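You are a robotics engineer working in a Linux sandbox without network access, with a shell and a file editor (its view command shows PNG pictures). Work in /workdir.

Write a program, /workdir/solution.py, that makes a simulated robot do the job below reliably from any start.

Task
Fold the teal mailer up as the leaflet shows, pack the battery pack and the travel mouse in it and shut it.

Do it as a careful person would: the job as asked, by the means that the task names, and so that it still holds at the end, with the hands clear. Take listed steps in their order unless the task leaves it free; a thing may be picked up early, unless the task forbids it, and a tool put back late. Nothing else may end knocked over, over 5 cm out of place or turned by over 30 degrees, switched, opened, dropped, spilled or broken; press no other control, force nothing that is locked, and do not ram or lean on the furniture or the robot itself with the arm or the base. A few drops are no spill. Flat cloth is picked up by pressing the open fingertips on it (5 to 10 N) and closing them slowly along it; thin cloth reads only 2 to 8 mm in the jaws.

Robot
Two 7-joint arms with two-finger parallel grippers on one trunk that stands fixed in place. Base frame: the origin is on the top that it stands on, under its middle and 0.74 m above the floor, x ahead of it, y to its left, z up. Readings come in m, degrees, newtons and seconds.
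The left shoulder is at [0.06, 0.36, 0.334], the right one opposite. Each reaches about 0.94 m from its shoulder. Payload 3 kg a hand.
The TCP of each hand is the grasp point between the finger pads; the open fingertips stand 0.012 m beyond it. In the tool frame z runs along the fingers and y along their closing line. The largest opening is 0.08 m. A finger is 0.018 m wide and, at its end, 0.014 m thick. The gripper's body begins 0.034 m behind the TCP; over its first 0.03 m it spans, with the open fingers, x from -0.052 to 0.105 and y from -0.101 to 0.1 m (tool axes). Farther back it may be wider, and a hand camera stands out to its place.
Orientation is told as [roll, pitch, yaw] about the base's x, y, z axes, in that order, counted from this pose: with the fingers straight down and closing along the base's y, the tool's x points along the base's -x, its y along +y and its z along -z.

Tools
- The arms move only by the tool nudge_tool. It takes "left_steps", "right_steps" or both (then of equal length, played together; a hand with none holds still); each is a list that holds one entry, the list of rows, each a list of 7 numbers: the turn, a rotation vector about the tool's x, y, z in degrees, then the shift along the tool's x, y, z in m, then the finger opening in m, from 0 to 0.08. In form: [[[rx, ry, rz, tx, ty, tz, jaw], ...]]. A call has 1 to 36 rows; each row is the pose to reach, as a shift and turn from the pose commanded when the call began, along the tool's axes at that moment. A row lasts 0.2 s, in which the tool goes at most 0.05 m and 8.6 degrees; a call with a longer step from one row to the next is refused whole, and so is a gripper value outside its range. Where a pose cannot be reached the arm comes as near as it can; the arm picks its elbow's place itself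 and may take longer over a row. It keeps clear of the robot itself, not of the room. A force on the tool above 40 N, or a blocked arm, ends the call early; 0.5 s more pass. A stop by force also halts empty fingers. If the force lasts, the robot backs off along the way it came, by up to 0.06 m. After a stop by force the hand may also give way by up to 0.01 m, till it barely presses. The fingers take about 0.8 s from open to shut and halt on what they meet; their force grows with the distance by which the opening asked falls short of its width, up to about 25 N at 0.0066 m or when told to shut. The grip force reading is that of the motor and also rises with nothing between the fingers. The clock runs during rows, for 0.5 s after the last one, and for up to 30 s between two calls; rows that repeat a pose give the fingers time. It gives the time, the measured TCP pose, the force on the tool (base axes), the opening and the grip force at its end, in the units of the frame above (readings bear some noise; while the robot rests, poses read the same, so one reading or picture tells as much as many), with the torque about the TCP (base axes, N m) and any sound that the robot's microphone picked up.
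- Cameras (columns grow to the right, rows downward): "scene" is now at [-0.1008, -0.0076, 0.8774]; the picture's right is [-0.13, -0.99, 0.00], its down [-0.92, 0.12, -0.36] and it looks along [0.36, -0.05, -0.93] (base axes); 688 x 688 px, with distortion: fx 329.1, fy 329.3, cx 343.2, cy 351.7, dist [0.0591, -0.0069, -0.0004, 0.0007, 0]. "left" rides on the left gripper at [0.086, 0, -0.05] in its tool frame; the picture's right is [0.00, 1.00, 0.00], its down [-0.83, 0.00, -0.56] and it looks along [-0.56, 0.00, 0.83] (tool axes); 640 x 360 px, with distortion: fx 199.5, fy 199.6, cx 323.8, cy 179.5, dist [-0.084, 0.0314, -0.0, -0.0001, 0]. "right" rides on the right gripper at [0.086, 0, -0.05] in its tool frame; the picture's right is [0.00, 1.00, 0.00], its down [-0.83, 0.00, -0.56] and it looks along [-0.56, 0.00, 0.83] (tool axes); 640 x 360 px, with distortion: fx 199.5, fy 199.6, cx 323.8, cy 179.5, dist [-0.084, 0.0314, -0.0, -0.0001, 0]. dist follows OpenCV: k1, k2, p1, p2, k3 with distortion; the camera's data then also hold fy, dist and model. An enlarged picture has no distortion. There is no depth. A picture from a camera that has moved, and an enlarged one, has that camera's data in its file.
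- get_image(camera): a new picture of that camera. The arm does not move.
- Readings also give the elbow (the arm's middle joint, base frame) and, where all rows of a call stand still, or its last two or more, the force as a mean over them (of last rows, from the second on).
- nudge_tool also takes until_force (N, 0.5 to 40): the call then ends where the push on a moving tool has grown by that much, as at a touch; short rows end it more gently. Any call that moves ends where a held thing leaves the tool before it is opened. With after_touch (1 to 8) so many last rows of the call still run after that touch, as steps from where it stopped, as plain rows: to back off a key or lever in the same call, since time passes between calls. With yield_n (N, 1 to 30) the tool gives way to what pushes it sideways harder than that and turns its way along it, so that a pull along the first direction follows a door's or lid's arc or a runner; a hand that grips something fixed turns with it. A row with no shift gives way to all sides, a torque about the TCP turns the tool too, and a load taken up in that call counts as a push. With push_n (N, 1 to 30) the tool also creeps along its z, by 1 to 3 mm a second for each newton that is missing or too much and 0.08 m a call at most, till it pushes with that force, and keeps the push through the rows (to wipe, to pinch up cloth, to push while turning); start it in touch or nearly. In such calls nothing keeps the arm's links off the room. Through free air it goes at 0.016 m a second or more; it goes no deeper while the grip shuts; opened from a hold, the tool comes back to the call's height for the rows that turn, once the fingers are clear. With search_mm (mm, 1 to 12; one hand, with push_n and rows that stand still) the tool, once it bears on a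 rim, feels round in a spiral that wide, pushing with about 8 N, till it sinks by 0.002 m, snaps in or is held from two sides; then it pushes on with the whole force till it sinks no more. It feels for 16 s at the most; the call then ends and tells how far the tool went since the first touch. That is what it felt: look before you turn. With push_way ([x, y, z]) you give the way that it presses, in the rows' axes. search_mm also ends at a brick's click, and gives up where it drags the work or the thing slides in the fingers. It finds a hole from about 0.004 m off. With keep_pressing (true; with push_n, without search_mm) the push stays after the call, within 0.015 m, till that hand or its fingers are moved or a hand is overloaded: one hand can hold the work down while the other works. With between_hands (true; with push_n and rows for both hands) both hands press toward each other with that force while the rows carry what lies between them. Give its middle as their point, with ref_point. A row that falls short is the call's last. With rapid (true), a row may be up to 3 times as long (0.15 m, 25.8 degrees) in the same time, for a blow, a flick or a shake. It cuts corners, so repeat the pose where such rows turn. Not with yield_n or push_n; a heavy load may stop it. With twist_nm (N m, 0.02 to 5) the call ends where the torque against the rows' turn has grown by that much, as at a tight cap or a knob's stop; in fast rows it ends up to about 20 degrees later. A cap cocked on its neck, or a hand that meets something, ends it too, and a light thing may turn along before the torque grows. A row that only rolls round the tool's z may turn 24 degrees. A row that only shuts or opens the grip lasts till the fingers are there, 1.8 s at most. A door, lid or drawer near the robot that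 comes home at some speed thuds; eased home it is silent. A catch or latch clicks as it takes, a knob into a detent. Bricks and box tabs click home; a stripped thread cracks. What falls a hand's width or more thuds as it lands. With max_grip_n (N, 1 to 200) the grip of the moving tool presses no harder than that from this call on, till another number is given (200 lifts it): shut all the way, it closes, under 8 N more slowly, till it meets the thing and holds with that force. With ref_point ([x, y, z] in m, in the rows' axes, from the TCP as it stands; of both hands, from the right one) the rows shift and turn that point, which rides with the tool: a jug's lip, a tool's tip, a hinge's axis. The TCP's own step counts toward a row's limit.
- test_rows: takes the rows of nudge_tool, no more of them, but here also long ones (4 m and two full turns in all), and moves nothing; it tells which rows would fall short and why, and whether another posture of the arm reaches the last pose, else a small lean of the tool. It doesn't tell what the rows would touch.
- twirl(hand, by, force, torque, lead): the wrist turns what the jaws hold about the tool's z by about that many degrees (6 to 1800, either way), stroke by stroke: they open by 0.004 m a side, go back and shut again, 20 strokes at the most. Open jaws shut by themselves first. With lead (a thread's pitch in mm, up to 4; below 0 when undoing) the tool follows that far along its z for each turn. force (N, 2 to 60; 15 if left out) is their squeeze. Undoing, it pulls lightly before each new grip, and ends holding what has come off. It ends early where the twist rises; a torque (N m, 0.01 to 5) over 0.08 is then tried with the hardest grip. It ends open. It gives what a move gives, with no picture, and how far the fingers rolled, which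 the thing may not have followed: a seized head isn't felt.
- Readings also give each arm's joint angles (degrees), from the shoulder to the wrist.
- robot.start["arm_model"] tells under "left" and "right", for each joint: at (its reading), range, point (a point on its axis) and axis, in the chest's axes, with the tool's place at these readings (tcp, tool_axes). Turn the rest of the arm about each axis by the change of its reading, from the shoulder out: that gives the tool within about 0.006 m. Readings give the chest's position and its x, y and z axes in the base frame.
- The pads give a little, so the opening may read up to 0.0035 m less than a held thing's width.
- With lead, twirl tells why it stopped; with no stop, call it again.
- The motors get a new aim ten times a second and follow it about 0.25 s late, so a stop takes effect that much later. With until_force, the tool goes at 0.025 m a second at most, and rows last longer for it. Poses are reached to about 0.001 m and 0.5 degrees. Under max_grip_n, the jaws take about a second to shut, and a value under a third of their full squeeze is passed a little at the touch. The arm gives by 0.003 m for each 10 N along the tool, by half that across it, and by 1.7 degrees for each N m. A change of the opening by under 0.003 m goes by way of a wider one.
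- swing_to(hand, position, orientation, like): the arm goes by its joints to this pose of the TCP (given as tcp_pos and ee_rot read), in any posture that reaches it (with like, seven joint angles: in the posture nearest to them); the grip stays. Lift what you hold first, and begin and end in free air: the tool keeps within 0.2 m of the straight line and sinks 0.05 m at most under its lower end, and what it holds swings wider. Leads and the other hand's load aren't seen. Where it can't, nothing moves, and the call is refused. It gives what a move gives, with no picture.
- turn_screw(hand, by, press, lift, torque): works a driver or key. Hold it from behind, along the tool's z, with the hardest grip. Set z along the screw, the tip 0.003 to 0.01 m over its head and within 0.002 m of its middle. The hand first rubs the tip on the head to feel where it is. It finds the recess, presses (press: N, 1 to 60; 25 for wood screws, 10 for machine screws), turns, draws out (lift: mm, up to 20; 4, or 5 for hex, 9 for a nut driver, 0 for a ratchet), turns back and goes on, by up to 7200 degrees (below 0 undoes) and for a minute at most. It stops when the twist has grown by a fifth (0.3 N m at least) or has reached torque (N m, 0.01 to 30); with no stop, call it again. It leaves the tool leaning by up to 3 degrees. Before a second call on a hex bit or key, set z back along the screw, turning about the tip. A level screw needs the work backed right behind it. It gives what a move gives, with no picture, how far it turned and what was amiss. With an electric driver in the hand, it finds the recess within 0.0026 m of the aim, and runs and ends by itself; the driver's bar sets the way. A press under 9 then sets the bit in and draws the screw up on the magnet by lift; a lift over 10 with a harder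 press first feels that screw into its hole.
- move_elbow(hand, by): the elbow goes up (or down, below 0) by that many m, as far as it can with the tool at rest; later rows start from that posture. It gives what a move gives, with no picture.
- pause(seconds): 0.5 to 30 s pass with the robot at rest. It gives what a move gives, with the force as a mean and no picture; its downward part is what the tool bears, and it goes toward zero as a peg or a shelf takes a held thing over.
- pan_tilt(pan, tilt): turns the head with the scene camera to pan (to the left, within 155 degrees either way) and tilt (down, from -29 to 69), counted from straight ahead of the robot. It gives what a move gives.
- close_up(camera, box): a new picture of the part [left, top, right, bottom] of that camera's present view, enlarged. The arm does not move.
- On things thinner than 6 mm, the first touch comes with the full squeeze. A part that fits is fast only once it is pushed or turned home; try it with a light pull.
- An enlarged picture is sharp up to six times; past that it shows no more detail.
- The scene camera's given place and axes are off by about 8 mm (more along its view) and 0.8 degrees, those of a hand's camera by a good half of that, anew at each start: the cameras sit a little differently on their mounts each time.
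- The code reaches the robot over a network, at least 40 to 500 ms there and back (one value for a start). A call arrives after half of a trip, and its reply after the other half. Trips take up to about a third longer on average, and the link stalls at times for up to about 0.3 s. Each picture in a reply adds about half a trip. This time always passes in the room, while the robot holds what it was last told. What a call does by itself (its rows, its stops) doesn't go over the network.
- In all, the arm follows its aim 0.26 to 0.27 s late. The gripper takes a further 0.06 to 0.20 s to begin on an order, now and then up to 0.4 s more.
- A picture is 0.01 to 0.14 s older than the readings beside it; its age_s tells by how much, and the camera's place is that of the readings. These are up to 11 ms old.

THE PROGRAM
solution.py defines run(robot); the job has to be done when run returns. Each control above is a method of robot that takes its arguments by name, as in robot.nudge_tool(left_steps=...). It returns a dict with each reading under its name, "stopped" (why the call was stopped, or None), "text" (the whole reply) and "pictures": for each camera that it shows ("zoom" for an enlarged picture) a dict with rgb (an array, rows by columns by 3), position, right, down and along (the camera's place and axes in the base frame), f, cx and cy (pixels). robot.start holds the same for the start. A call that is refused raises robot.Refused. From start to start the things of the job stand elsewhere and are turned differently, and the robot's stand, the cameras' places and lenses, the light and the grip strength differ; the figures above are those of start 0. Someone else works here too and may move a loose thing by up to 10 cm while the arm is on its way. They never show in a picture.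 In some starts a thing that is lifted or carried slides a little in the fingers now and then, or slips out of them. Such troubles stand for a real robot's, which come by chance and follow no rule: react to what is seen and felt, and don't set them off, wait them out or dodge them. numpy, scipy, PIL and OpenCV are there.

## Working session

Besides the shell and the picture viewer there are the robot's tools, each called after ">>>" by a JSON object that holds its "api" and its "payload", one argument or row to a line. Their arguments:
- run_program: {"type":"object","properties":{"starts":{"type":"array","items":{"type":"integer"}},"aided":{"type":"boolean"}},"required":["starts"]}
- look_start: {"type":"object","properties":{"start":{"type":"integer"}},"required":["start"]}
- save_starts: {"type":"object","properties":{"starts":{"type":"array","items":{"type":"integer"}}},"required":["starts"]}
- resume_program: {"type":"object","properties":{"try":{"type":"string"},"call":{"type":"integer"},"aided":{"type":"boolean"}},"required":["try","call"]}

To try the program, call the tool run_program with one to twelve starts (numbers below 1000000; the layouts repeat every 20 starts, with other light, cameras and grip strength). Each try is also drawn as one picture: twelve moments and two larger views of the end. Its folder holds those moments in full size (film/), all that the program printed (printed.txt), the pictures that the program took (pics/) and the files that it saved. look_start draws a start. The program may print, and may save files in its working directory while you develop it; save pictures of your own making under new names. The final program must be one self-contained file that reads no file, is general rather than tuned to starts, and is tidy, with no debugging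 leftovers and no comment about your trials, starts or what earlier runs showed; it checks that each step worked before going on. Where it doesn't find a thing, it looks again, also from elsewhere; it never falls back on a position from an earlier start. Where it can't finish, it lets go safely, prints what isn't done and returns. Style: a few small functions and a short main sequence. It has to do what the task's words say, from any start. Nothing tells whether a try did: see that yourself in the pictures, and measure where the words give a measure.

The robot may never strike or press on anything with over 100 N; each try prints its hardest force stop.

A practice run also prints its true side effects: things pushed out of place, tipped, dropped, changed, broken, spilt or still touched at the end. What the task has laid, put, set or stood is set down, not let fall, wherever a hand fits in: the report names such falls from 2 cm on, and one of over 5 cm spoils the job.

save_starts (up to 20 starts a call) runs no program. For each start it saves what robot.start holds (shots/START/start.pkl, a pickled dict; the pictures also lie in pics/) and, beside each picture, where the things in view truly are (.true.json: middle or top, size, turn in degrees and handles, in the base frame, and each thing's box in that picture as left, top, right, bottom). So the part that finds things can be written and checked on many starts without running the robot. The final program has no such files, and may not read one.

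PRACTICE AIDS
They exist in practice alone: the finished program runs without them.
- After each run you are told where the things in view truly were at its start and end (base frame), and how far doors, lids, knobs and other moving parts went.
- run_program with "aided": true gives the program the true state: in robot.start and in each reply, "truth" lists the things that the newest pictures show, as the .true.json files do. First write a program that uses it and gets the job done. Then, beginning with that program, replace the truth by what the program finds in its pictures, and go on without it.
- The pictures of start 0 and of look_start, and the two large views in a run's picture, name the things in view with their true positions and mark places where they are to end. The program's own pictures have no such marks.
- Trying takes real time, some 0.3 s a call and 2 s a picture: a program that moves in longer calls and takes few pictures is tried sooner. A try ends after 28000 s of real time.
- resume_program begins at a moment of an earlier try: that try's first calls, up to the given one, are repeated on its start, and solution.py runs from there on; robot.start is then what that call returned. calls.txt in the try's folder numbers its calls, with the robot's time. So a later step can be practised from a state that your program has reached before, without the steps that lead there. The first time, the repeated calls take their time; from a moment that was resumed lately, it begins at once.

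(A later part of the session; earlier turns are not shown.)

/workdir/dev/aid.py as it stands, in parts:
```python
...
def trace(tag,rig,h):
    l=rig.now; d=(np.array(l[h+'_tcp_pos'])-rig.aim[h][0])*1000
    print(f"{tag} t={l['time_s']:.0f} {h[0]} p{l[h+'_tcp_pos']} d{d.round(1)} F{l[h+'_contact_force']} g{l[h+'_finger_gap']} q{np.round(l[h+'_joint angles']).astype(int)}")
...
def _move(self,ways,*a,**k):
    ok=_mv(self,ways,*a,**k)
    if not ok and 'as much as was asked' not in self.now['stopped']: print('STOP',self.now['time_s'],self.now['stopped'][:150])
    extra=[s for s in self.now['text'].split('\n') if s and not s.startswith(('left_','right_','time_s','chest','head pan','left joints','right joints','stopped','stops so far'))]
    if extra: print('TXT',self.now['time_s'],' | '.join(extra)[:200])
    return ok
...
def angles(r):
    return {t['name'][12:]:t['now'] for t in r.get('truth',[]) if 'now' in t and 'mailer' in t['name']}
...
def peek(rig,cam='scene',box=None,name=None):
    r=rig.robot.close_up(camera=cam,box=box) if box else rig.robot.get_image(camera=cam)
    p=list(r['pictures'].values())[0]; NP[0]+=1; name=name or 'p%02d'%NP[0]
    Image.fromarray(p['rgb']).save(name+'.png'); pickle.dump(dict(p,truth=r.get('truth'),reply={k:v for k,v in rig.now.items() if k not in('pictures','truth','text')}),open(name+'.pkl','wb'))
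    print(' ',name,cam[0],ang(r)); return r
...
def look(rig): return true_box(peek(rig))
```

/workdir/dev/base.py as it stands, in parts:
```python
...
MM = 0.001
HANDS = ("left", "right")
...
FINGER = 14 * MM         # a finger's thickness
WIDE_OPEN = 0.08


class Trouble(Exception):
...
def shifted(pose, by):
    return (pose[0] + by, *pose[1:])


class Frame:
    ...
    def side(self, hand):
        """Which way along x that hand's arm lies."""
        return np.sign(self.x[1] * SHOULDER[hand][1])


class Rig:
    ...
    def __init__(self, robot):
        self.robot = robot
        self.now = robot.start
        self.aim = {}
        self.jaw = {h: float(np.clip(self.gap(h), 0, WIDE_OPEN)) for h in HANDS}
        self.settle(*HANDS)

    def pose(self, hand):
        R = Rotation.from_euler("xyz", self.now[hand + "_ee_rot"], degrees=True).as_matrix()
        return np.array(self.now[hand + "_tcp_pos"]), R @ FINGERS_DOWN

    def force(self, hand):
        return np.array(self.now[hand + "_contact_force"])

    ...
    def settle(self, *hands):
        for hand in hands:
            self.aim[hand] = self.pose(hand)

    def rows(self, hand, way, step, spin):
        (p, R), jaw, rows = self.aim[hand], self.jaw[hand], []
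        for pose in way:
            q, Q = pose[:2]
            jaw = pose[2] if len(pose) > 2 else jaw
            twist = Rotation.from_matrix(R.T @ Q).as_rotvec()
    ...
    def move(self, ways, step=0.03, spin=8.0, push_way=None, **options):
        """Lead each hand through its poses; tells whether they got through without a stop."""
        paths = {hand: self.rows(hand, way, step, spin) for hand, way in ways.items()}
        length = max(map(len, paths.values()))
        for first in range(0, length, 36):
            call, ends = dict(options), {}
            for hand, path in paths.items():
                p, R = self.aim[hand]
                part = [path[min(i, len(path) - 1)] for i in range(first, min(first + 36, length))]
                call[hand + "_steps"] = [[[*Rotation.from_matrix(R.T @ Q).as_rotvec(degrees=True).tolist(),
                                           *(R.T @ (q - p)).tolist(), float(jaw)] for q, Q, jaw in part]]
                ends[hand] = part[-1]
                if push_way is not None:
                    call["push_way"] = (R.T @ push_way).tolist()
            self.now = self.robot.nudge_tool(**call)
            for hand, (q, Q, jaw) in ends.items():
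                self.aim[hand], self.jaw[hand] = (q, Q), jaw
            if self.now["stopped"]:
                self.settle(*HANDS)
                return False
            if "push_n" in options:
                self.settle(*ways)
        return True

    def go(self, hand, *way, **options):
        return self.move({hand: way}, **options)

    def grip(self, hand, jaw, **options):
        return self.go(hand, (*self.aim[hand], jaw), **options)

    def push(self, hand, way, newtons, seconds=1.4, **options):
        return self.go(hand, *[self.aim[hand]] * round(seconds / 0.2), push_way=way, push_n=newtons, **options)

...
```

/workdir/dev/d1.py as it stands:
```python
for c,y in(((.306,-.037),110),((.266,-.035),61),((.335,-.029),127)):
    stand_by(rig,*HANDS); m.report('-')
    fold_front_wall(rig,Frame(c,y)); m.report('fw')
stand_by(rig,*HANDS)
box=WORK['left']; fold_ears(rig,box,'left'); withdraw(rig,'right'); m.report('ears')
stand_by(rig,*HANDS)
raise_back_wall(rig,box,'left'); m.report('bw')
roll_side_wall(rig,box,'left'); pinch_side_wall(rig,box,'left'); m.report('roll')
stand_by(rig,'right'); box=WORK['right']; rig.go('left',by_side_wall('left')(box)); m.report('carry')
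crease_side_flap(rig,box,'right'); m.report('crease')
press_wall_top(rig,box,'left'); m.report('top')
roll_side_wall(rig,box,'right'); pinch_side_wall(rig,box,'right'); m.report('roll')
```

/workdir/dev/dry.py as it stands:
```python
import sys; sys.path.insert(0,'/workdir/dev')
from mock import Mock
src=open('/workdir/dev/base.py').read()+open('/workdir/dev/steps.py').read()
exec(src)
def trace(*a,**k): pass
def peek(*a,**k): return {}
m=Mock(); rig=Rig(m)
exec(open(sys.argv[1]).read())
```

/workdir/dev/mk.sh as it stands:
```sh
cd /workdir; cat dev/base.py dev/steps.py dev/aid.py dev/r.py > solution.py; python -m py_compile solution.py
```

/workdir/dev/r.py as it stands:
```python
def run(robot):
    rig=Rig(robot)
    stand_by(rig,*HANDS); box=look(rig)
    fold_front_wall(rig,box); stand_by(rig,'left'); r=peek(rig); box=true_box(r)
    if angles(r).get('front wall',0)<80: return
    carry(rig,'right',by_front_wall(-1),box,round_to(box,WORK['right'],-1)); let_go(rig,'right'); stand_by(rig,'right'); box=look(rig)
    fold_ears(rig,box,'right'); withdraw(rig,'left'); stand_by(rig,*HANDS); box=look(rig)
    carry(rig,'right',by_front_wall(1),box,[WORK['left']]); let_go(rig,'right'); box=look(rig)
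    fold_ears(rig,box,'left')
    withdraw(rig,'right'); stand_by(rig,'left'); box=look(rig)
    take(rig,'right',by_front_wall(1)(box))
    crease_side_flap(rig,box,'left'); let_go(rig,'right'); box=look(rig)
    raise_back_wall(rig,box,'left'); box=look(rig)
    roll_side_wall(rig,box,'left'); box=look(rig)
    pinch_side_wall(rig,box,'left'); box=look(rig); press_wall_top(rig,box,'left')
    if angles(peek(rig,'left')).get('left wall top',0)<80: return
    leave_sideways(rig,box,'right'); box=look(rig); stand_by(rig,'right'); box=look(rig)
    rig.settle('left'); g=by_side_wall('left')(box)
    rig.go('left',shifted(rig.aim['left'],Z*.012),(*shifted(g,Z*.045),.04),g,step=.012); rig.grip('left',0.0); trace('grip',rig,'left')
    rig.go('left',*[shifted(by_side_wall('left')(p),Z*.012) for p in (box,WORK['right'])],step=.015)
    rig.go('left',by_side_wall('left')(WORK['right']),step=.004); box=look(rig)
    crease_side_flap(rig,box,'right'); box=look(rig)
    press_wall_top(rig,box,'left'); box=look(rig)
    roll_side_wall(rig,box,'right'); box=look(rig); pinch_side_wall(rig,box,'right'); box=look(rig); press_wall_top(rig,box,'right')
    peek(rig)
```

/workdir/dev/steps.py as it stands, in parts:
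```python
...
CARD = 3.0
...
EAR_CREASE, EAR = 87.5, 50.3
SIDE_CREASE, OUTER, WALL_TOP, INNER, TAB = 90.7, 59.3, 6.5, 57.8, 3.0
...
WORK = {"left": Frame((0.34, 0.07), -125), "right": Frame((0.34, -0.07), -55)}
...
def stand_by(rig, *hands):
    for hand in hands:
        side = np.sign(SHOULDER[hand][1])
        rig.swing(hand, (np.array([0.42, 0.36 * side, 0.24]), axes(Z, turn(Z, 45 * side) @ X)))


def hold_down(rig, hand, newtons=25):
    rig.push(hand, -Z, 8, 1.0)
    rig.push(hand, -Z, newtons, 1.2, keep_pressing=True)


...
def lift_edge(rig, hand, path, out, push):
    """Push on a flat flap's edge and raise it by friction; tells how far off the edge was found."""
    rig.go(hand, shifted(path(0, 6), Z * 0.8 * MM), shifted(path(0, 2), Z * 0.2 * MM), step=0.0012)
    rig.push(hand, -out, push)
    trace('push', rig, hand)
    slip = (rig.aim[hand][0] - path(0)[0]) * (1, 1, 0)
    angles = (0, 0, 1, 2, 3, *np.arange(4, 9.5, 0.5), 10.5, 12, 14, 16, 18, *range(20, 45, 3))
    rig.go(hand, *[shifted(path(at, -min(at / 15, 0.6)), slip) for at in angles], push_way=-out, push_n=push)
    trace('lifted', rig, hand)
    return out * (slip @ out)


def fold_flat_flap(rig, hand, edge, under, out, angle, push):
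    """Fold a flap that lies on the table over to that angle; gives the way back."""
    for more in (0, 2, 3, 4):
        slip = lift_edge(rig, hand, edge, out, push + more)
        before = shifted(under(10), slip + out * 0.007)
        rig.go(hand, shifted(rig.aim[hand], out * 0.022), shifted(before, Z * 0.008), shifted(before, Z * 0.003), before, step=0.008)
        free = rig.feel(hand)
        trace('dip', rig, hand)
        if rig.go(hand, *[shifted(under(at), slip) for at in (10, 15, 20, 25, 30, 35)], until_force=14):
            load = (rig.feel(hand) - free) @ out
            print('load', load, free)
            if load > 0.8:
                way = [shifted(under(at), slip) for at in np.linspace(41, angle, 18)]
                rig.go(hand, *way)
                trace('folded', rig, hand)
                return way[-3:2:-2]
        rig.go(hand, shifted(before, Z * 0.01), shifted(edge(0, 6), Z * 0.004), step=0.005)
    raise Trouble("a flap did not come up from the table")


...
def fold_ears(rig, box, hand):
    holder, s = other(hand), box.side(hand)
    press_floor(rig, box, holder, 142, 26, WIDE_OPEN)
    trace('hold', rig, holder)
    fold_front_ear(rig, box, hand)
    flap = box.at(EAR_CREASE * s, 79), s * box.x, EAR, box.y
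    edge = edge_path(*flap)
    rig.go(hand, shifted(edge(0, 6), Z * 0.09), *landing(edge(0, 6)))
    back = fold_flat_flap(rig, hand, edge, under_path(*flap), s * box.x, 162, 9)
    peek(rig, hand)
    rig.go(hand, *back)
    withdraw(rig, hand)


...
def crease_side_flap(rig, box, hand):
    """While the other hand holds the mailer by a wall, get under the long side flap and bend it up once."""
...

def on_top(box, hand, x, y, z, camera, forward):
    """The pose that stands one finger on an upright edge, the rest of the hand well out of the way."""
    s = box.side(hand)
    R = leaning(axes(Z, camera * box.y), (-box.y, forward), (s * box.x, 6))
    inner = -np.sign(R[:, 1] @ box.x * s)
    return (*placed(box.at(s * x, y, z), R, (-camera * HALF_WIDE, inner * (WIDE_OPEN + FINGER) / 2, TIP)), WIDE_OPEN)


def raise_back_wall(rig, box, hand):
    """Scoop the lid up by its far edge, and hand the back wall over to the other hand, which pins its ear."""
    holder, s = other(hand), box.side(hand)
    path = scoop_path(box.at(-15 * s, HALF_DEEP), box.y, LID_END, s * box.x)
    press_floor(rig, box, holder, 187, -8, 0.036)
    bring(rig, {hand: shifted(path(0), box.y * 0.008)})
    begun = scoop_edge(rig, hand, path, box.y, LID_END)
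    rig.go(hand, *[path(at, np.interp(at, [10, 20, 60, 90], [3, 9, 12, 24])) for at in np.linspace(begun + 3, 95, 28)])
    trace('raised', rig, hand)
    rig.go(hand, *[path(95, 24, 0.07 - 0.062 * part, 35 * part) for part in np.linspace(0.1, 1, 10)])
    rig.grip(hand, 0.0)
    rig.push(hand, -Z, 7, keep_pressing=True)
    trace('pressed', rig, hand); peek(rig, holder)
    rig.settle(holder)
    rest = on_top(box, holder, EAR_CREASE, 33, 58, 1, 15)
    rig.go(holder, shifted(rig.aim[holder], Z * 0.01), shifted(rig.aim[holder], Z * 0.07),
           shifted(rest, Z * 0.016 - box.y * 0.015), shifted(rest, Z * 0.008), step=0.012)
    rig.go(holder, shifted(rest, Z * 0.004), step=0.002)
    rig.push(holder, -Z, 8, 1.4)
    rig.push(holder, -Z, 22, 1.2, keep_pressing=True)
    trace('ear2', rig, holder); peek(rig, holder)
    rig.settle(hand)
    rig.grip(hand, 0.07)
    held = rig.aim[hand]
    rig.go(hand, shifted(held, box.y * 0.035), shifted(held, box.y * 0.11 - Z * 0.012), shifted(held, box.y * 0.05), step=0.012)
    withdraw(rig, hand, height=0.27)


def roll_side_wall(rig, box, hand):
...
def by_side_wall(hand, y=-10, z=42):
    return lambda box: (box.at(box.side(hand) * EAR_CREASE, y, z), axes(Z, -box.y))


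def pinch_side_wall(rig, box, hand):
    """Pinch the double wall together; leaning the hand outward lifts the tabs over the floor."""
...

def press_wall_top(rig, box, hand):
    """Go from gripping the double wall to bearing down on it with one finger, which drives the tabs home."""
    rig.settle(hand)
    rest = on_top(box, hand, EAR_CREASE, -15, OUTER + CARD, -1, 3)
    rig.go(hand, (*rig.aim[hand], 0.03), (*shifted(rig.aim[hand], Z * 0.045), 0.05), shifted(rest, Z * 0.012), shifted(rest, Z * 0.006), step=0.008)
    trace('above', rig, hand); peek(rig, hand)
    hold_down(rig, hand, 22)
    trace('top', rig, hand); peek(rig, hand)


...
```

View /workdir/pics/m1.png

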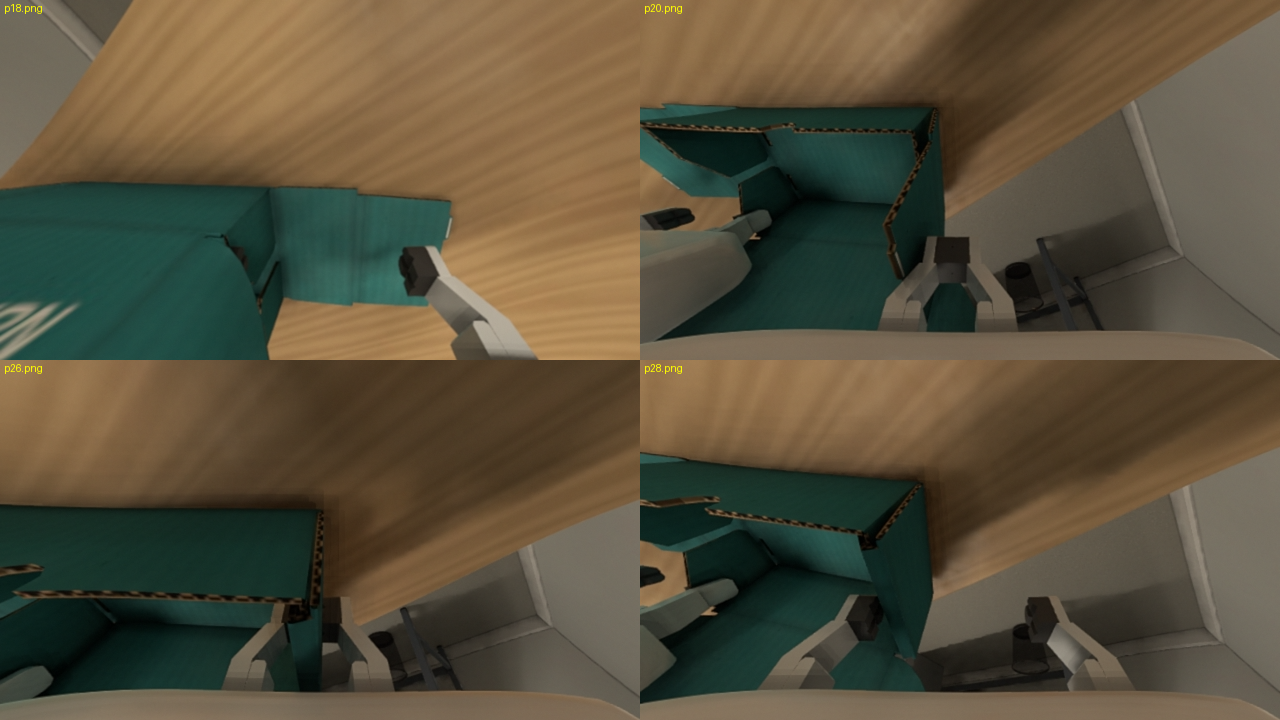

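```bash
cd /workdir && python - <<'EOF'
import re
s=open('dev/base.py').read()
s=s.replace('''WIDE_OPEN = 0.08
''','''WIDE_OPEN = 0.08
GIVE = np.array([0.15, 0.15, 0.3]) * MM    # how far the arm gives per newton, in tool axes
''')
s=s.replace('''        self.aim = {}
''','''        self.told = {}
''')
s=s.replace('''        for hand in hands:
            self.aim[hand] = self.pose(hand)
''','''        for hand in hands:
            self.told[hand] = self.pose(hand)

    def aim(self, hand):
        """The commanded pose; after a push it is worked out from how far the arm has given."""
        p, R = self.pose(hand)
        return self.told.get(hand) or (p - R @ (GIVE * (R.T @ self.force(hand))), R)
''')
s=s.replace('''            for hand, (q, Q, jaw) in ends.items():
                self.aim[hand], self.jaw[hand] = (q, Q), jaw
            if self.now["stopped"]:
                self.settle(*HANDS)
                return False
            if "push_n" in options:
                self.settle(*ways)
''','''            for hand, (q, Q, self.jaw[hand]) in ends.items():
                if "push_n" in options:
                    self.told.pop(hand, None)
                elif hand in self.told:
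                    self.told[hand] = q, Q
                elif np.linalg.norm(self.force(hand)) < 2.5:
                    self.settle(hand)
            if self.now["stopped"]:
                self.settle(*self.told)
                return False
''')
s=s.replace('''        if self.now["stopped"]:
            self.settle(*HANDS)
''','''        if self.now["stopped"]:
            self.settle(*self.told)
''')
s=re.sub(r'self\.aim\[hand\]','self.aim(hand)',s)
open('dev/base.py','w').write(s)
for f in ('dev/steps.py','dev/aid.py','dev/r.py'):
    s=open(f).read(); s=re.sub(r"rig\.aim\[([\w']+)\]",r'rig.aim(\1)',s); s=re.sub(r' *rig\.settle\(\w+\)\n','',s); s=s.replace("rig.settle('left'); ","")
    open(f,'w').write(s)
s=open('dev/steps.py').read()
s=s.replace('''    slip = (rig.aim(hand)[0] - path(0)[0]) * (1, 1, 0)
''','''    found, slip = rig.pose(hand)[0] - path(0)[0], (rig.aim(hand)[0] - path(0)[0]) * (1, 1, 0)
''').replace("return out * (slip @ out)","return out * (found @ out)")
s=s.replace("EAR_CREASE * s, 79)","EAR_CREASE * s, 76)").replace("load > 0.8","load > 0.4")
s=s.replace('''def hold_down(rig, hand, newtons=25):
    rig.push(hand, -Z, 8, 1.0)
    rig.push(hand, -Z, newtons, 1.2, keep_pressing=True)
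''','''def hold_down(rig, hand, newtons=25, draw=np.zeros(3)):
    """Bear down on what is just below, draw it aside if asked, and stay pressing straight down."""
    rig.push(hand, -Z, 8, 1.2)
    rig.go(hand, *[shifted(rig.aim(hand), draw * min(1, row / 4)) for row in range(7)], push_way=-Z, push_n=newtons)
    ease = rig.force(hand) * (1, 1, 0) * 0.2 * MM
    rig.go(hand, *[shifted(rig.aim(hand), ease)] * 3, push_way=-Z, push_n=newtons, keep_pressing=True)
''')
s=s.replace("def on_top(box, hand, x, y, z, camera, forward):","def on_top(box, hand, x, y, z, camera, forward, outward):").replace("(s * box.x, 6))","(s * box.x, outward))")
a=s.index("    rest = on_top(box, holder, EAR_CREASE, 33"); b=s.index("    trace('ear2'")
s=s[:a]+'''    rest = on_top(box, holder, EAR_CREASE, 33, 58, 1, 15, 12)
    rig.go(holder, shifted(rig.pose(holder), Z * 0.01), shifted(rig.pose(holder), Z * 0.07), step=0.016)
    rig.go(holder, shifted(rest, Z * 0.016 - box.y * 0.015), shifted(rest, Z * 0.008), shifted(rest, Z * 0.004), step=0.012)
    hold_down(rig, holder, 22, s * box.x * 0.005)
'''+s[b:]
a=s.index('def press_wall_top(')
s=s[:a]+'''def seat_tabs(rig, hand):
    """With the fingers loose round the double wall, press on its top with the palm till the tabs are home."""
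    p, R = rig.aim(hand)
    rig.go(hand, (p, R, 0.013), (p, R), (p - Z * 0.004, R), step=0.002)
    trace('loose', rig, hand); peek(rig, hand)
    rig.push(hand, -Z, 10, 2.0)
    trace('palm', rig, hand); peek(rig, hand)
    rig.push(hand, -Z, 25, 1.6)
    trace('palm', rig, hand); peek(rig, hand)


def hold_wall_top(rig, box, hand):
    """Go from gripping the finished wall to bearing down on it with one finger."""
    rest = on_top(box, hand, EAR_CREASE, -15, OUTER + CARD, -1, 3, 6)
    rig.go(hand, (*rig.pose(hand), 0.03), (*shifted(rig.pose(hand), Z * 0.055), 0.05), step=0.012)
    rig.go(hand, shifted(rest, Z * 0.02), shifted(rest, Z * 0.01), shifted(rest, Z * 0.005), step=0.012)
    hold_down(rig, hand, 22)
    trace('top', rig, hand); peek(rig, hand)


def leave_sideways(rig, box, hand):
    """Take a hand off the end of the mailer without hooking the lid's wing."""
    here, out = shifted(rig.pose(hand), Z * 0.018), box.side(hand) * box.x
    rig.go(hand, shifted(here, out * 0.004), shifted(here, out * 0.06), shifted(here, Z * 0.10 + out * 0.09), step=0.016)
'''
open('dev/steps.py','w').write(s)
s=open('dev/r.py').read()
a=s.index("    pinch_side_wall(rig,box,'left')")
s=s[:a]+'''    pinch_side_wall(rig,box,'left'); seat_tabs(rig,'left')
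    if angles(peek(rig,'left')).get('left wall top',0)<80: return
    leave_sideways(rig,box,'right'); box=look(rig); stand_by(rig,'right'); box=look(rig)
    rig.go('left',(*shifted(rig.pose('left'),Z*.008),.03)); rig.go('left',by_side_wall('left')(box),step=.012); rig.grip('left',0.0); trace('grip',rig,'left')
    rig.go('left',*[shifted(by_side_wall('left')(p),Z*.012) for p in (box,WORK['right'])],step=.015)
    rig.go('left',by_side_wall('left')(WORK['right']),step=.004); box=look(rig)
    crease_side_flap(rig,box,'right'); box=look(rig)
    hold_wall_top(rig,box,'left'); box=look(rig)
    roll_side_wall(rig,box,'right'); box=look(rig); pinch_side_wall(rig,box,'right'); seat_tabs(rig,'right')
    rig.go('right',(*shifted(rig.pose('right'),Z*.008),.03),shifted(rig.pose('right'),Z*.07),step=.012)
    peek(rig)
'''
open('dev/r.py','w').write(s)
s=open('dev/aid.py').read()
s=s.replace("if extra: print('TXT',self.now['time_s'],","if extra: print('TXT',self.now['time_s'],self.now.get('heard'),")
open('dev/aid.py','w').write(s)
EOF
sed -i 's/press_wall_top/hold_wall_top/' dev/d1.py; grep -n "settle\|aim" dev/steps.py | cut -c1-150; sh dev/mk.sh; python dev/dry.py dev/d1.py | grep -v load | tail -7
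```

```text
41:    rig.go(hand, *[shifted(rig.aim(hand), draw * min(1, row / 4)) for row in range(7)], push_way=-Z, push_n=newtons)
43:    rig.go(hand, *[shifted(rig.aim(hand), ease)] * 3, push_way=-Z, push_n=newtons, keep_pressing=True)
77:    found, slip = rig.pose(hand)[0] - path(0)[0], (rig.aim(hand)[0] - path(0)[0]) * (1, 1, 0)
89:        rig.go(hand, shifted(rig.aim(hand), out * 0.022), shifted(before, Z * 0.008), shifted(before, Z * 0.003), before, step=0.008)
204:        rig.go(hand, shifted(rig.aim(hand), Z * 0.6 * MM))
208:    slip = rig.aim(hand)[0] - path(0)[0]
224:    held, before = rig.aim(holder), shifted(toe(8), out * 0.035)
272:    held = rig.aim(hand)
336:    p, R = rig.aim(hand)
ears       t 275 n80 | l err0 q4<171 q5 -23..34 q6 2..48 q7 -149..-5 ey0.37 | r err0 q4<162 q5 -0..0 q6 3..46 q7 -135..-91 ey0.36 gap8
bw         t 333 n104 | l err0 q4<160 q5 0..49 q6 37..87 q7 -135..-77 ey0.36 | r err0 q4<169 q5 -87..0 q6 -2..46 q7 -135..-12 ey0.36 gap23
roll       t 356 n112 | l err0 q4<159 q5 -1..35 q6 8..44 q7 -56..2 ey0.35 gap9
carry      t 361 n114 | l err0 q4<157 q5 9..19 q6 8..13 q7 3..79 ey0.25 | r err0 q4<160 q5 -0..-0 q6 46..46 q7 -135..-135 ey0.36 gap1000
crease     t 382 n122 | l err0 q4<151 q5 7..17 q6 12..18 q7 81..89 ey0.23 | r err0 q4<149 q5 33..49 q6 48..69 q7 21..34 ey0.39 gap72
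top        t 391 n127 | l err0 q4<163 q5 -26..6 q6 5..20 q7 89..116 ey0.27 gap185
roll       t 414 n135 | r err0 q4<159 q5 -1..35 q6 8..44 q7 -56..2 ey0.35 gap8
```

>>> {"api": "run_program", "payload": {
  "starts": [0,20],
  "aided": true
}}

```text
start 0: the program ran to its end; ended at 407 s after 157 calls; force stops 0; side effects: mailer right back ear is still touched; mailer left inner is still touched; mailer left roll is still touched; picture: runs/056_start0/film.png
truly, at the start (base frame, m): teal mailer middle [0.306, -0.037, 0.002], turned 110.0 degrees; battery pack middle [0.272, 0.32, 0.008], turned -108.0 degrees; teal mailer inside top [0.302, -0.038, 0.003], turned 110.0 degrees; travel mouse middle [0.305, -0.38, 0.013], turned 96.0 degrees; teal mailer right front ear middle [0.346, 0.095, 0.002], turned to -0.0 degrees (shut 90.0, open 0.0); teal mailer front wall middle [0.384, -0.009, 0.002], turned to 0.0 degrees (shut 90.0, open 0.0); teal mailer left inner wall middle [0.369, -0.212, 0.002], turned to 0.0 degrees (shut 90.0, open 0.0); teal mailer right wall top middle [0.254, 0.107, 0.002], turned to 0.0 degrees (shut 90.0, open 0.0); teal mailer right inner wall middle [0.243, 0.138, 0.002], turned to 0.0 degrees (shut 90.0, open 0.0); teal mailer right outer wall middle [0.265, 0.076, 0.002], turned to -0.0 degrees (shut 90.0, open 0.0); teal mailer left wall top middle [0.358, -0.181, 0.002], turned to 0.0 degrees (shut 90.0, open 0.0); teal mailer left front ear middle [0.421, -0.114, 0.002], turned to -0.0 degrees (shut 90.0, open 0.0); teal mailer left outer wall middle [0.347, -0.15, 0.002], turned to -0.0 degrees (shut 90.0, open 0.0)
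truly, at the end (base frame, m): teal mailer middle [0.338, 0.071, 0.002], turned -125.0 degrees; battery pack middle [0.272, 0.32, 0.008], turned -108.0 degrees; teal mailer inside top [0.341, 0.068, 0.003], turned -125.0 degrees; travel mouse middle [0.305, -0.38, 0.013], turned 96.0 degrees; teal mailer left outer wall middle [0.39, 0.145, 0.031], turned to 89.7 degrees (shut 90.0, open 0.0); teal mailer left inner wall middle [0.385, 0.138, 0.034], turned to 106.5 degrees (shut 90.0, open 0.0); teal mailer left front ear middle [0.362, 0.161, 0.031], turned to 89.5 degrees (shut 90.0, open 0.0); teal mailer left wall top middle [0.388, 0.143, 0.062], turned to 69.8 degrees (shut 90.0, open 0.0); teal mailer right back ear middle [0.316, -0.013, 0.029], turned to 105.9 degrees (shut 90.0, open 0.0); teal mailer right lid wing middle [0.327, -0.045, 0.113], turned to 1.0 degrees (shut 90.0, open 0.0); teal mailer right outer wall middle [0.269, -0.028, 0.002], turned to 0.9 degrees (shut 90.0, open 0.0); teal mailer right wall top middle [0.25, -0.055, 0.002], turned to -0.4 degrees (shut 90.0, open 0.0); teal mailer right front ear middle [0.261, 0.017, 0.031], turned to 87.0 degrees (shut 90.0, open 0.0); teal mailer right inner wall middle [0.231, -0.081, 0.003], turned to 0.3 degrees (shut 90.0, open 0.0); teal mailer front wall middle [0.292, 0.103, 0.031], turned to 86.4 degrees (shut 90.0, open 0.0); teal mailer back wall middle [0.382, 0.04, 0.031], turned to 91.5 degrees (shut 90.0, open 0.0)
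truly, parts that move: teal mailer right front ear turns from 90 (shut) to 0 (open) degrees: -0 at the start, -21.7 to 162.6 on the way, 87 at the end; teal mailer front wall turns from 90 (shut) to 0 (open) degrees: 0 at the start, 0 to 144.1 on the way, 86.4 at the end; teal mailer left inner wall turns from 90 (shut) to 0 (open) degrees: 0 at the start, 0 to 129.1 on the way, 106.5 at the end; teal mailer right wall top turns from 90 (shut) to 0 (open) degrees: 0 at the start, -0.4 to 0 on the way, -0.4 at the end; teal mailer right inner wall turns from 90 (shut) to 0 (open) degrees: 0 at the start, 0 to 0.4 on the way, 0.3 at the end; teal mailer right outer wall turns from 90 (shut) to 0 (open) degrees: -0 at the start, -0 to 1 on the way, 0.9 at the end; teal mailer left wall top turns from 90 (shut) to 0 (open) degrees: 0 at the start, -0.3 to 69.8 on the way, 69.8 at the end; teal mailer left front ear turns from 90 (shut) to 0 (open) degrees: -0 at the start, -21.7 to 162.3 on the way, 89.5 at the end
50   48 -124]
  p17 r BW=90 FW=86 LBE=88 lid=10 RBE=88 RFE=87 TF=-9  @[0.336, 0.073, 0.003] -125.0 tilt1
ear2 t=358 r p[0.2905, -0.0506, 0.0584] d[-2.1  0.6  5.9] F[-6.9, 5.1, 19.9] g0.0801 q[ 60  13 -13 152 -93  10  -4]
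  p18 r BW=93 FW=86 LBE=88 lid=5 RBE=106 RFE=87 TF=-7  @[0.335, 0.072, 0.002] -124.0 tilt0
  p19 s BW=93 FW=86 LBE=88 lid=-8 RBE=105 RFE=87  @[0.338, 0.071, 0.002] -126.0 tilt0
90 t=377 l p[0.3908, 0.1635, 0.124] d[-0.8  0.4  0.6] F[1.3, 0.8, -0.5] g0.0003 q[  5  -2  26 159   3  23  -7]
  p20 l LBE=89 LFE=89 LIW=6 LOW=84 LWT=6 RBE=105 RFE=87  @[0.337, 0.071, 0.002] -125.0 tilt0
over t=382 l p[0.3698, 0.1326, 0.0751] d[-0.3 -0.4  0.5] F[0.3, 0.9, 1.7] g0.0603 q[  9   9  24 158 -14  14  11]
  p21 l LBE=89 LFE=89 LIW=64 LLW=-3 LOW=89 LWT=33 RBE=105 RFE=87  @[0.337, 0.071, 0.002] -125.0 tilt0
145 t=386 l p[0.3728, 0.1386, 0.0408] d[-0.9  0.5  1.2] F[1.4, 1.4, 1.7] g0.0328 q[ 16  16  14 156 -26   9  19]
  p22 l FW=86 LBE=90 LFE=90 LIW=116 LOW=90 LWT=30 RBE=106 RFE=87  @[0.337, 0.071, 0.002] -125.0 tilt0
  p23 s BW=92 FW=86 LFE=90 LIW=116 LOW=90 LWT=30 RBE=106 RFE=87  @[0.337, 0.071, 0.002] -125.0 tilt0
jaw t=390 l p[0.3743, 0.1435, 0.0416] d[-0.7  0.7  0.6] F[-0.7, -1.1, 0.5] g0.0243 q[ 16  16  13 156 -26   9  19]
  p24 l FW=86 LFE=90 LIW=128 LOW=90 LWT=28 RBE=107 RFE=87  @[0.337, 0.071, 0.002] -125.0 tilt0
jaw t=393 l p[0.3783, 0.1479, 0.0422] d[-0.5 -0.3  0.2] F[-1.3, -2.5, 0.0] g0.0132 q[-10  19  35 157 -11  10  -1]
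  p25 l FW=86 LFE=90 LIW=128 LOW=90 LWT=41 RBE=107 RFE=87  @[0.337, 0.071, 0.002] -125.0 tilt0
sq t=397 l p[0.3785, 0.1483, 0.0414] d[-0.2  0.2  0.4] F[-0.9, -2.7, -0.1] g0.0087 q[ 15  16  13 156 -24   9  17]
  p26 l FW=86 LFE=90 LIW=123 LOW=90 LWT=56 RBE=106 RFE=87  @[0.337, 0.071, 0.002] -125.0 tilt0
loose t=399 l p[0.3781, 0.1481, 0.0379] d[-0.6  0.   0.9] F[0.0, -3.8, 2.6] g0.0133 q[ 16  17  12 156 -25   8  17]
  p27 l FW=86 LFE=90 LIW=124 LOW=90 LWT=50 RBE=106 RFE=87  @[0.338, 0.071, 0.002] -125.0 tilt0
palm t=403 l p[0.3788, 0.148, 0.0315] d[-0.8 -0.4  2.7] F[-5.1, -2.5, 9.0] g0.013 q[ 18  18  10 156 -27   7  18]
  p28 l BW=92 FW=86 LFE=90 LIW=122 LOW=90 LWT=53 RBE=106 RFE=87  @[0.338, 0.071, 0.002] -125.0 tilt0
palm t=406 l p[0.3789, 0.1478, 0.0298] d[-1.2  0.1  8.1] F[-7.6, 0.7, 26.8] g0.0127 q[ 19  18   9 156 -27   6  19]
  p29 l BW=92 FW=86 LFE=90 LIW=106 LOW=90 LWT=70 RBE=106 RFE=87  @[0.338, 0.071, 0.002] -125.0 tilt0
  p30 l BW=92 FW=86 LFE=90 LIW=106 LOW=90 LWT=70 RBE=106 RFE=87  @[0.338, 0.071, 0.002] -125.0 tilt0

start 20: the program crashed; ended at 330 s after 110 calls; force stops 0; side effects: mailer is still touched; mailer right side is still touched; mailer right inner is still touched; picture: runs/056_start20/film.png
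truly, at the start (base frame, m): teal mailer middle [0.306, -0.037, 0.002], turned 110.0 degrees; battery pack middle [0.272, 0.32, 0.008], turned -108.0 degrees; teal mailer inside top [0.302, -0.038, 0.003], turned 110.0 degrees; travel mouse middle [0.305, -0.38, 0.013], turned 96.0 degrees; teal mailer left inner wall middle [0.369, -0.212, 0.002], turned to 0.0 degrees (shut 90.0, open 0.0); teal mailer left wall top middle [0.358, -0.181, 0.002], turned to 0.0 degrees (shut 90.0, open 0.0); teal mailer left outer wall middle [0.347, -0.15, 0.002], turned to -0.0 degrees (shut 90.0, open 0.0); teal mailer left front ear middle [0.421, -0.114, 0.002], turned to -0.0 degrees (shut 90.0, open 0.0); teal mailer left back ear middle [0.266, -0.17, 0.002], turned to 0.0 degrees (shut 90.0, open 0.0); teal mailer front wall middle [0.384, -0.009, 0.002], turned to 0.0 degrees (shut 90.0, open 0.0); teal mailer left lid wing middle [0.184, -0.188, 0.002], turned to 0.0 degrees (shut 90.0, open 0.0); teal mailer right front ear middle [0.346, 0.095, 0.002], turned to -0.0 degrees (shut 90.0, open 0.0); teal mailer back wall middle [0.227, -0.065, 0.002], turned to -0.0 degrees (shut 90.0, open 0.0)
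truly, at the end (base frame, m): teal mailer middle [0.34, 0.07, 0.002], turned -126.0 degrees; battery pack middle [0.272, 0.32, 0.008], turned -108.0 degrees; teal mailer inside top [0.344, 0.067, 0.003], turned -126.0 degrees; travel mouse middle [0.305, -0.38, 0.013], turned 96.0 degrees; teal mailer right wall top middle [0.251, -0.055, 0.002], turned to -0.3 degrees (shut 90.0, open 0.0); teal mailer right outer wall middle [0.27, -0.028, 0.002], turned to 0.0 degrees (shut 90.0, open 0.0); teal mailer right inner wall middle [0.232, -0.081, 0.002], turned to 0.4 degrees (shut 90.0, open 0.0); teal mailer left back ear middle [0.461, 0.096, 0.025], turned to 79.3 degrees (shut 90.0, open 0.0); teal mailer left wall top middle [0.43, 0.194, 0.002], turned to 0.1 degrees (shut 90.0, open 0.0); teal mailer right back ear middle [0.356, -0.05, 0.025], turned to 88.1 degrees (shut 90.0, open 0.0); teal mailer left inner wall middle [0.449, 0.22, 0.002], turned to 0.4 degrees (shut 90.0, open 0.0); teal mailer left outer wall middle [0.411, 0.168, 0.002], turned to -0.1 degrees (shut 90.0, open 0.0); teal mailer right front ear middle [0.259, 0.019, 0.034], turned to 87.2 degrees (shut 90.0, open 0.0); teal mailer left lid wing middle [0.534, 0.055, 0.002], turned to 0.9 degrees (shut 90.0, open 0.0); teal mailer left front ear middle [0.362, 0.163, 0.034], turned to 87.8 degrees (shut 90.0, open 0.0); teal mailer right lid wing middle [0.416, -0.109, 0.002], turned to 1.2 degrees (shut 90.0, open 0.0)
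truly, parts that move: teal mailer left inner wall turns from 90 (shut) to 0 (open) degrees: 0 at the start, 0 to 0.4 on the way, 0.4 at the end; teal mailer left wall top turns from 90 (shut) to 0 (open) degrees: 0 at the start, -0.2 to 0.1 on the way, 0.1 at the end; teal mailer left outer wall turns from 90 (shut) to 0 (open) degrees: -0 at the start, -0.1 to 0.4 on the way, -0.1 at the end; teal mailer left front ear turns from 90 (shut) to 0 (open) degrees: -0 at the start, -22.5 to 163.5 on the way, 87.8 at the end; teal mailer left back ear turns from 90 (shut) to 0 (open) degrees: 0 at the start, 0 to 140.1 on the way, 79.3 at the end; teal mailer front wall turns from 90 (shut) to 0 (open) degrees: 0 at the start, 0 to 144.4 on the way, 77.3 at the end; teal mailer left lid wing turns from 90 (shut) to 0 (open) degrees: 0 at the start, 0 to 1 on the way, 0.9 at the end; teal mailer right front ear turns from 90 (shut) to 0 (open) degrees: -0 at the start, -22.5 to 161.9 on the way, 87.2 at the end
08 s FW=86 LFE=-10 RBE=88 RFE=87  @[0.339, 0.072, 0.002] -125.0 tilt0
hold t=215 r p[0.2794, -0.0592, 0.015] d[-0.3 -0.1  7.7] F[-2.1, -0.3, 25.8] g0.0795 q[  58   20   -2  157   13    2 -101]
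peg t=229 l p[0.3431, 0.1391, 0.0272] d[-0.6  0.1 -1. ] F[1.7, -0.3, -0.2] g0.0 q[ -25   31   50  150  -48   31 -130]
  p09 l FW=77 LFE=163 RBE=88 RFE=87  @[0.339, 0.072, 0.002] -125.0 tilt0
push t=243 l p[0.4839, 0.1489, 0.0123] d[0.8 1.3 0.7] F[5.5, 8.4, 2.4] g0.0 q[-10  34  30 136 -49  21 -63]
lifted t=250 l p[0.4775, 0.1333, 0.0451] d[0.  0.  0.1] F[0.1, 0.1, 0.4] g0.0 q[-21  38  45 127 -25  47 -84]
dip t=254 l p[0.4898, 0.1551, 0.0149] d[-0.1  0.   0.1] F[-0.4, 0.0, -0.9] g0.0 q[-24  38  39 136 -33  22 -83]
load 0.13231470906619472 [-0.4  0.  -0.9]
push t=265 l p[0.4814, 0.1451, 0.0145] d[0.8 1.5 1.2] F[5.2, 9.7, 4.1] g0.0 q[ -6  32  26 137 -44  20 -66]
lifted t=272 l p[0.4562, 0.1028, 0.0485] d[-0.1  0.3  0. ] F[-0.9, 2.3, 0.2] g0.0 q[-15  35  43 129 -21  44 -83]
dip t=277 l p[0.4861, 0.1511, 0.0156] d[0.  0.2 0.3] F[0.2, 0.8, -0.2] g0.0 q[-20  36  36 136 -28  20 -86]
load -1.1955569516725486 [ 0.2  0.8 -0.2]
push t=287 l p[0.4689, 0.1265, 0.013] d[0.  0.2 0.6] F[0.2, 1.3, 2.1] g0.0 q[  0  31  23 138 -40  17 -66]
lifted t=294 l p[0.4306, 0.0654, 0.0507] d[ 0.1 -0.1  0.4] F[0.3, -0.8, 1.5] g0.0 q[ -8  34  41 130 -16  42 -81]
dip t=300 l p[0.4737, 0.1329, 0.0144] d[0.  0.1 0. ] F[0.1, -1.0, -0.6] g0.0 q[-14  35  34 138 -24  18 -87]
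load -0.06390692242710158 [ 0.1 -1.  -0.6]
push t=311 l p[0.4677, 0.1241, 0.013] d[0.  0.1 0.1] F[0.1, 1.0, 0.2] g0.0 q[  5  30  19 138 -35  17 -69]
lifted t=318 l p[0.4579, 0.1022, 0.0442] d[1.7 1.8 1. ] F[9.6, 12.3, 1.9] g0.0 q[ -7  33  35 129 -14  43 -88]
dip t=323 l p[0.4695, 0.1281, 0.0148] d[-0.1  0.  -0.1] F[0.1, 0.1, 0.3] g0.0 q[-11  34  32 138 -18  17 -91]
load 0.02959117617515258 [0.1 0.1 0.3]
Traceback (most recent call last):
  File "solution.py", line 607, in run
    fold_ears(rig,box,'left')
    ~~~~~~~~~^^^^^^^^^^^^^^^^
  File "solution.py", line 378, in fold_ears
    back = fold_flat_flap(rig, hand, edge, under_path(*flap), s * box.x, 162, 9)
  File "solution.py", line 297, in fold_flat_flap
    raise Trouble("a flap did not come up from the table")
<run_path>.Trouble: a flap did not come up from the table
```

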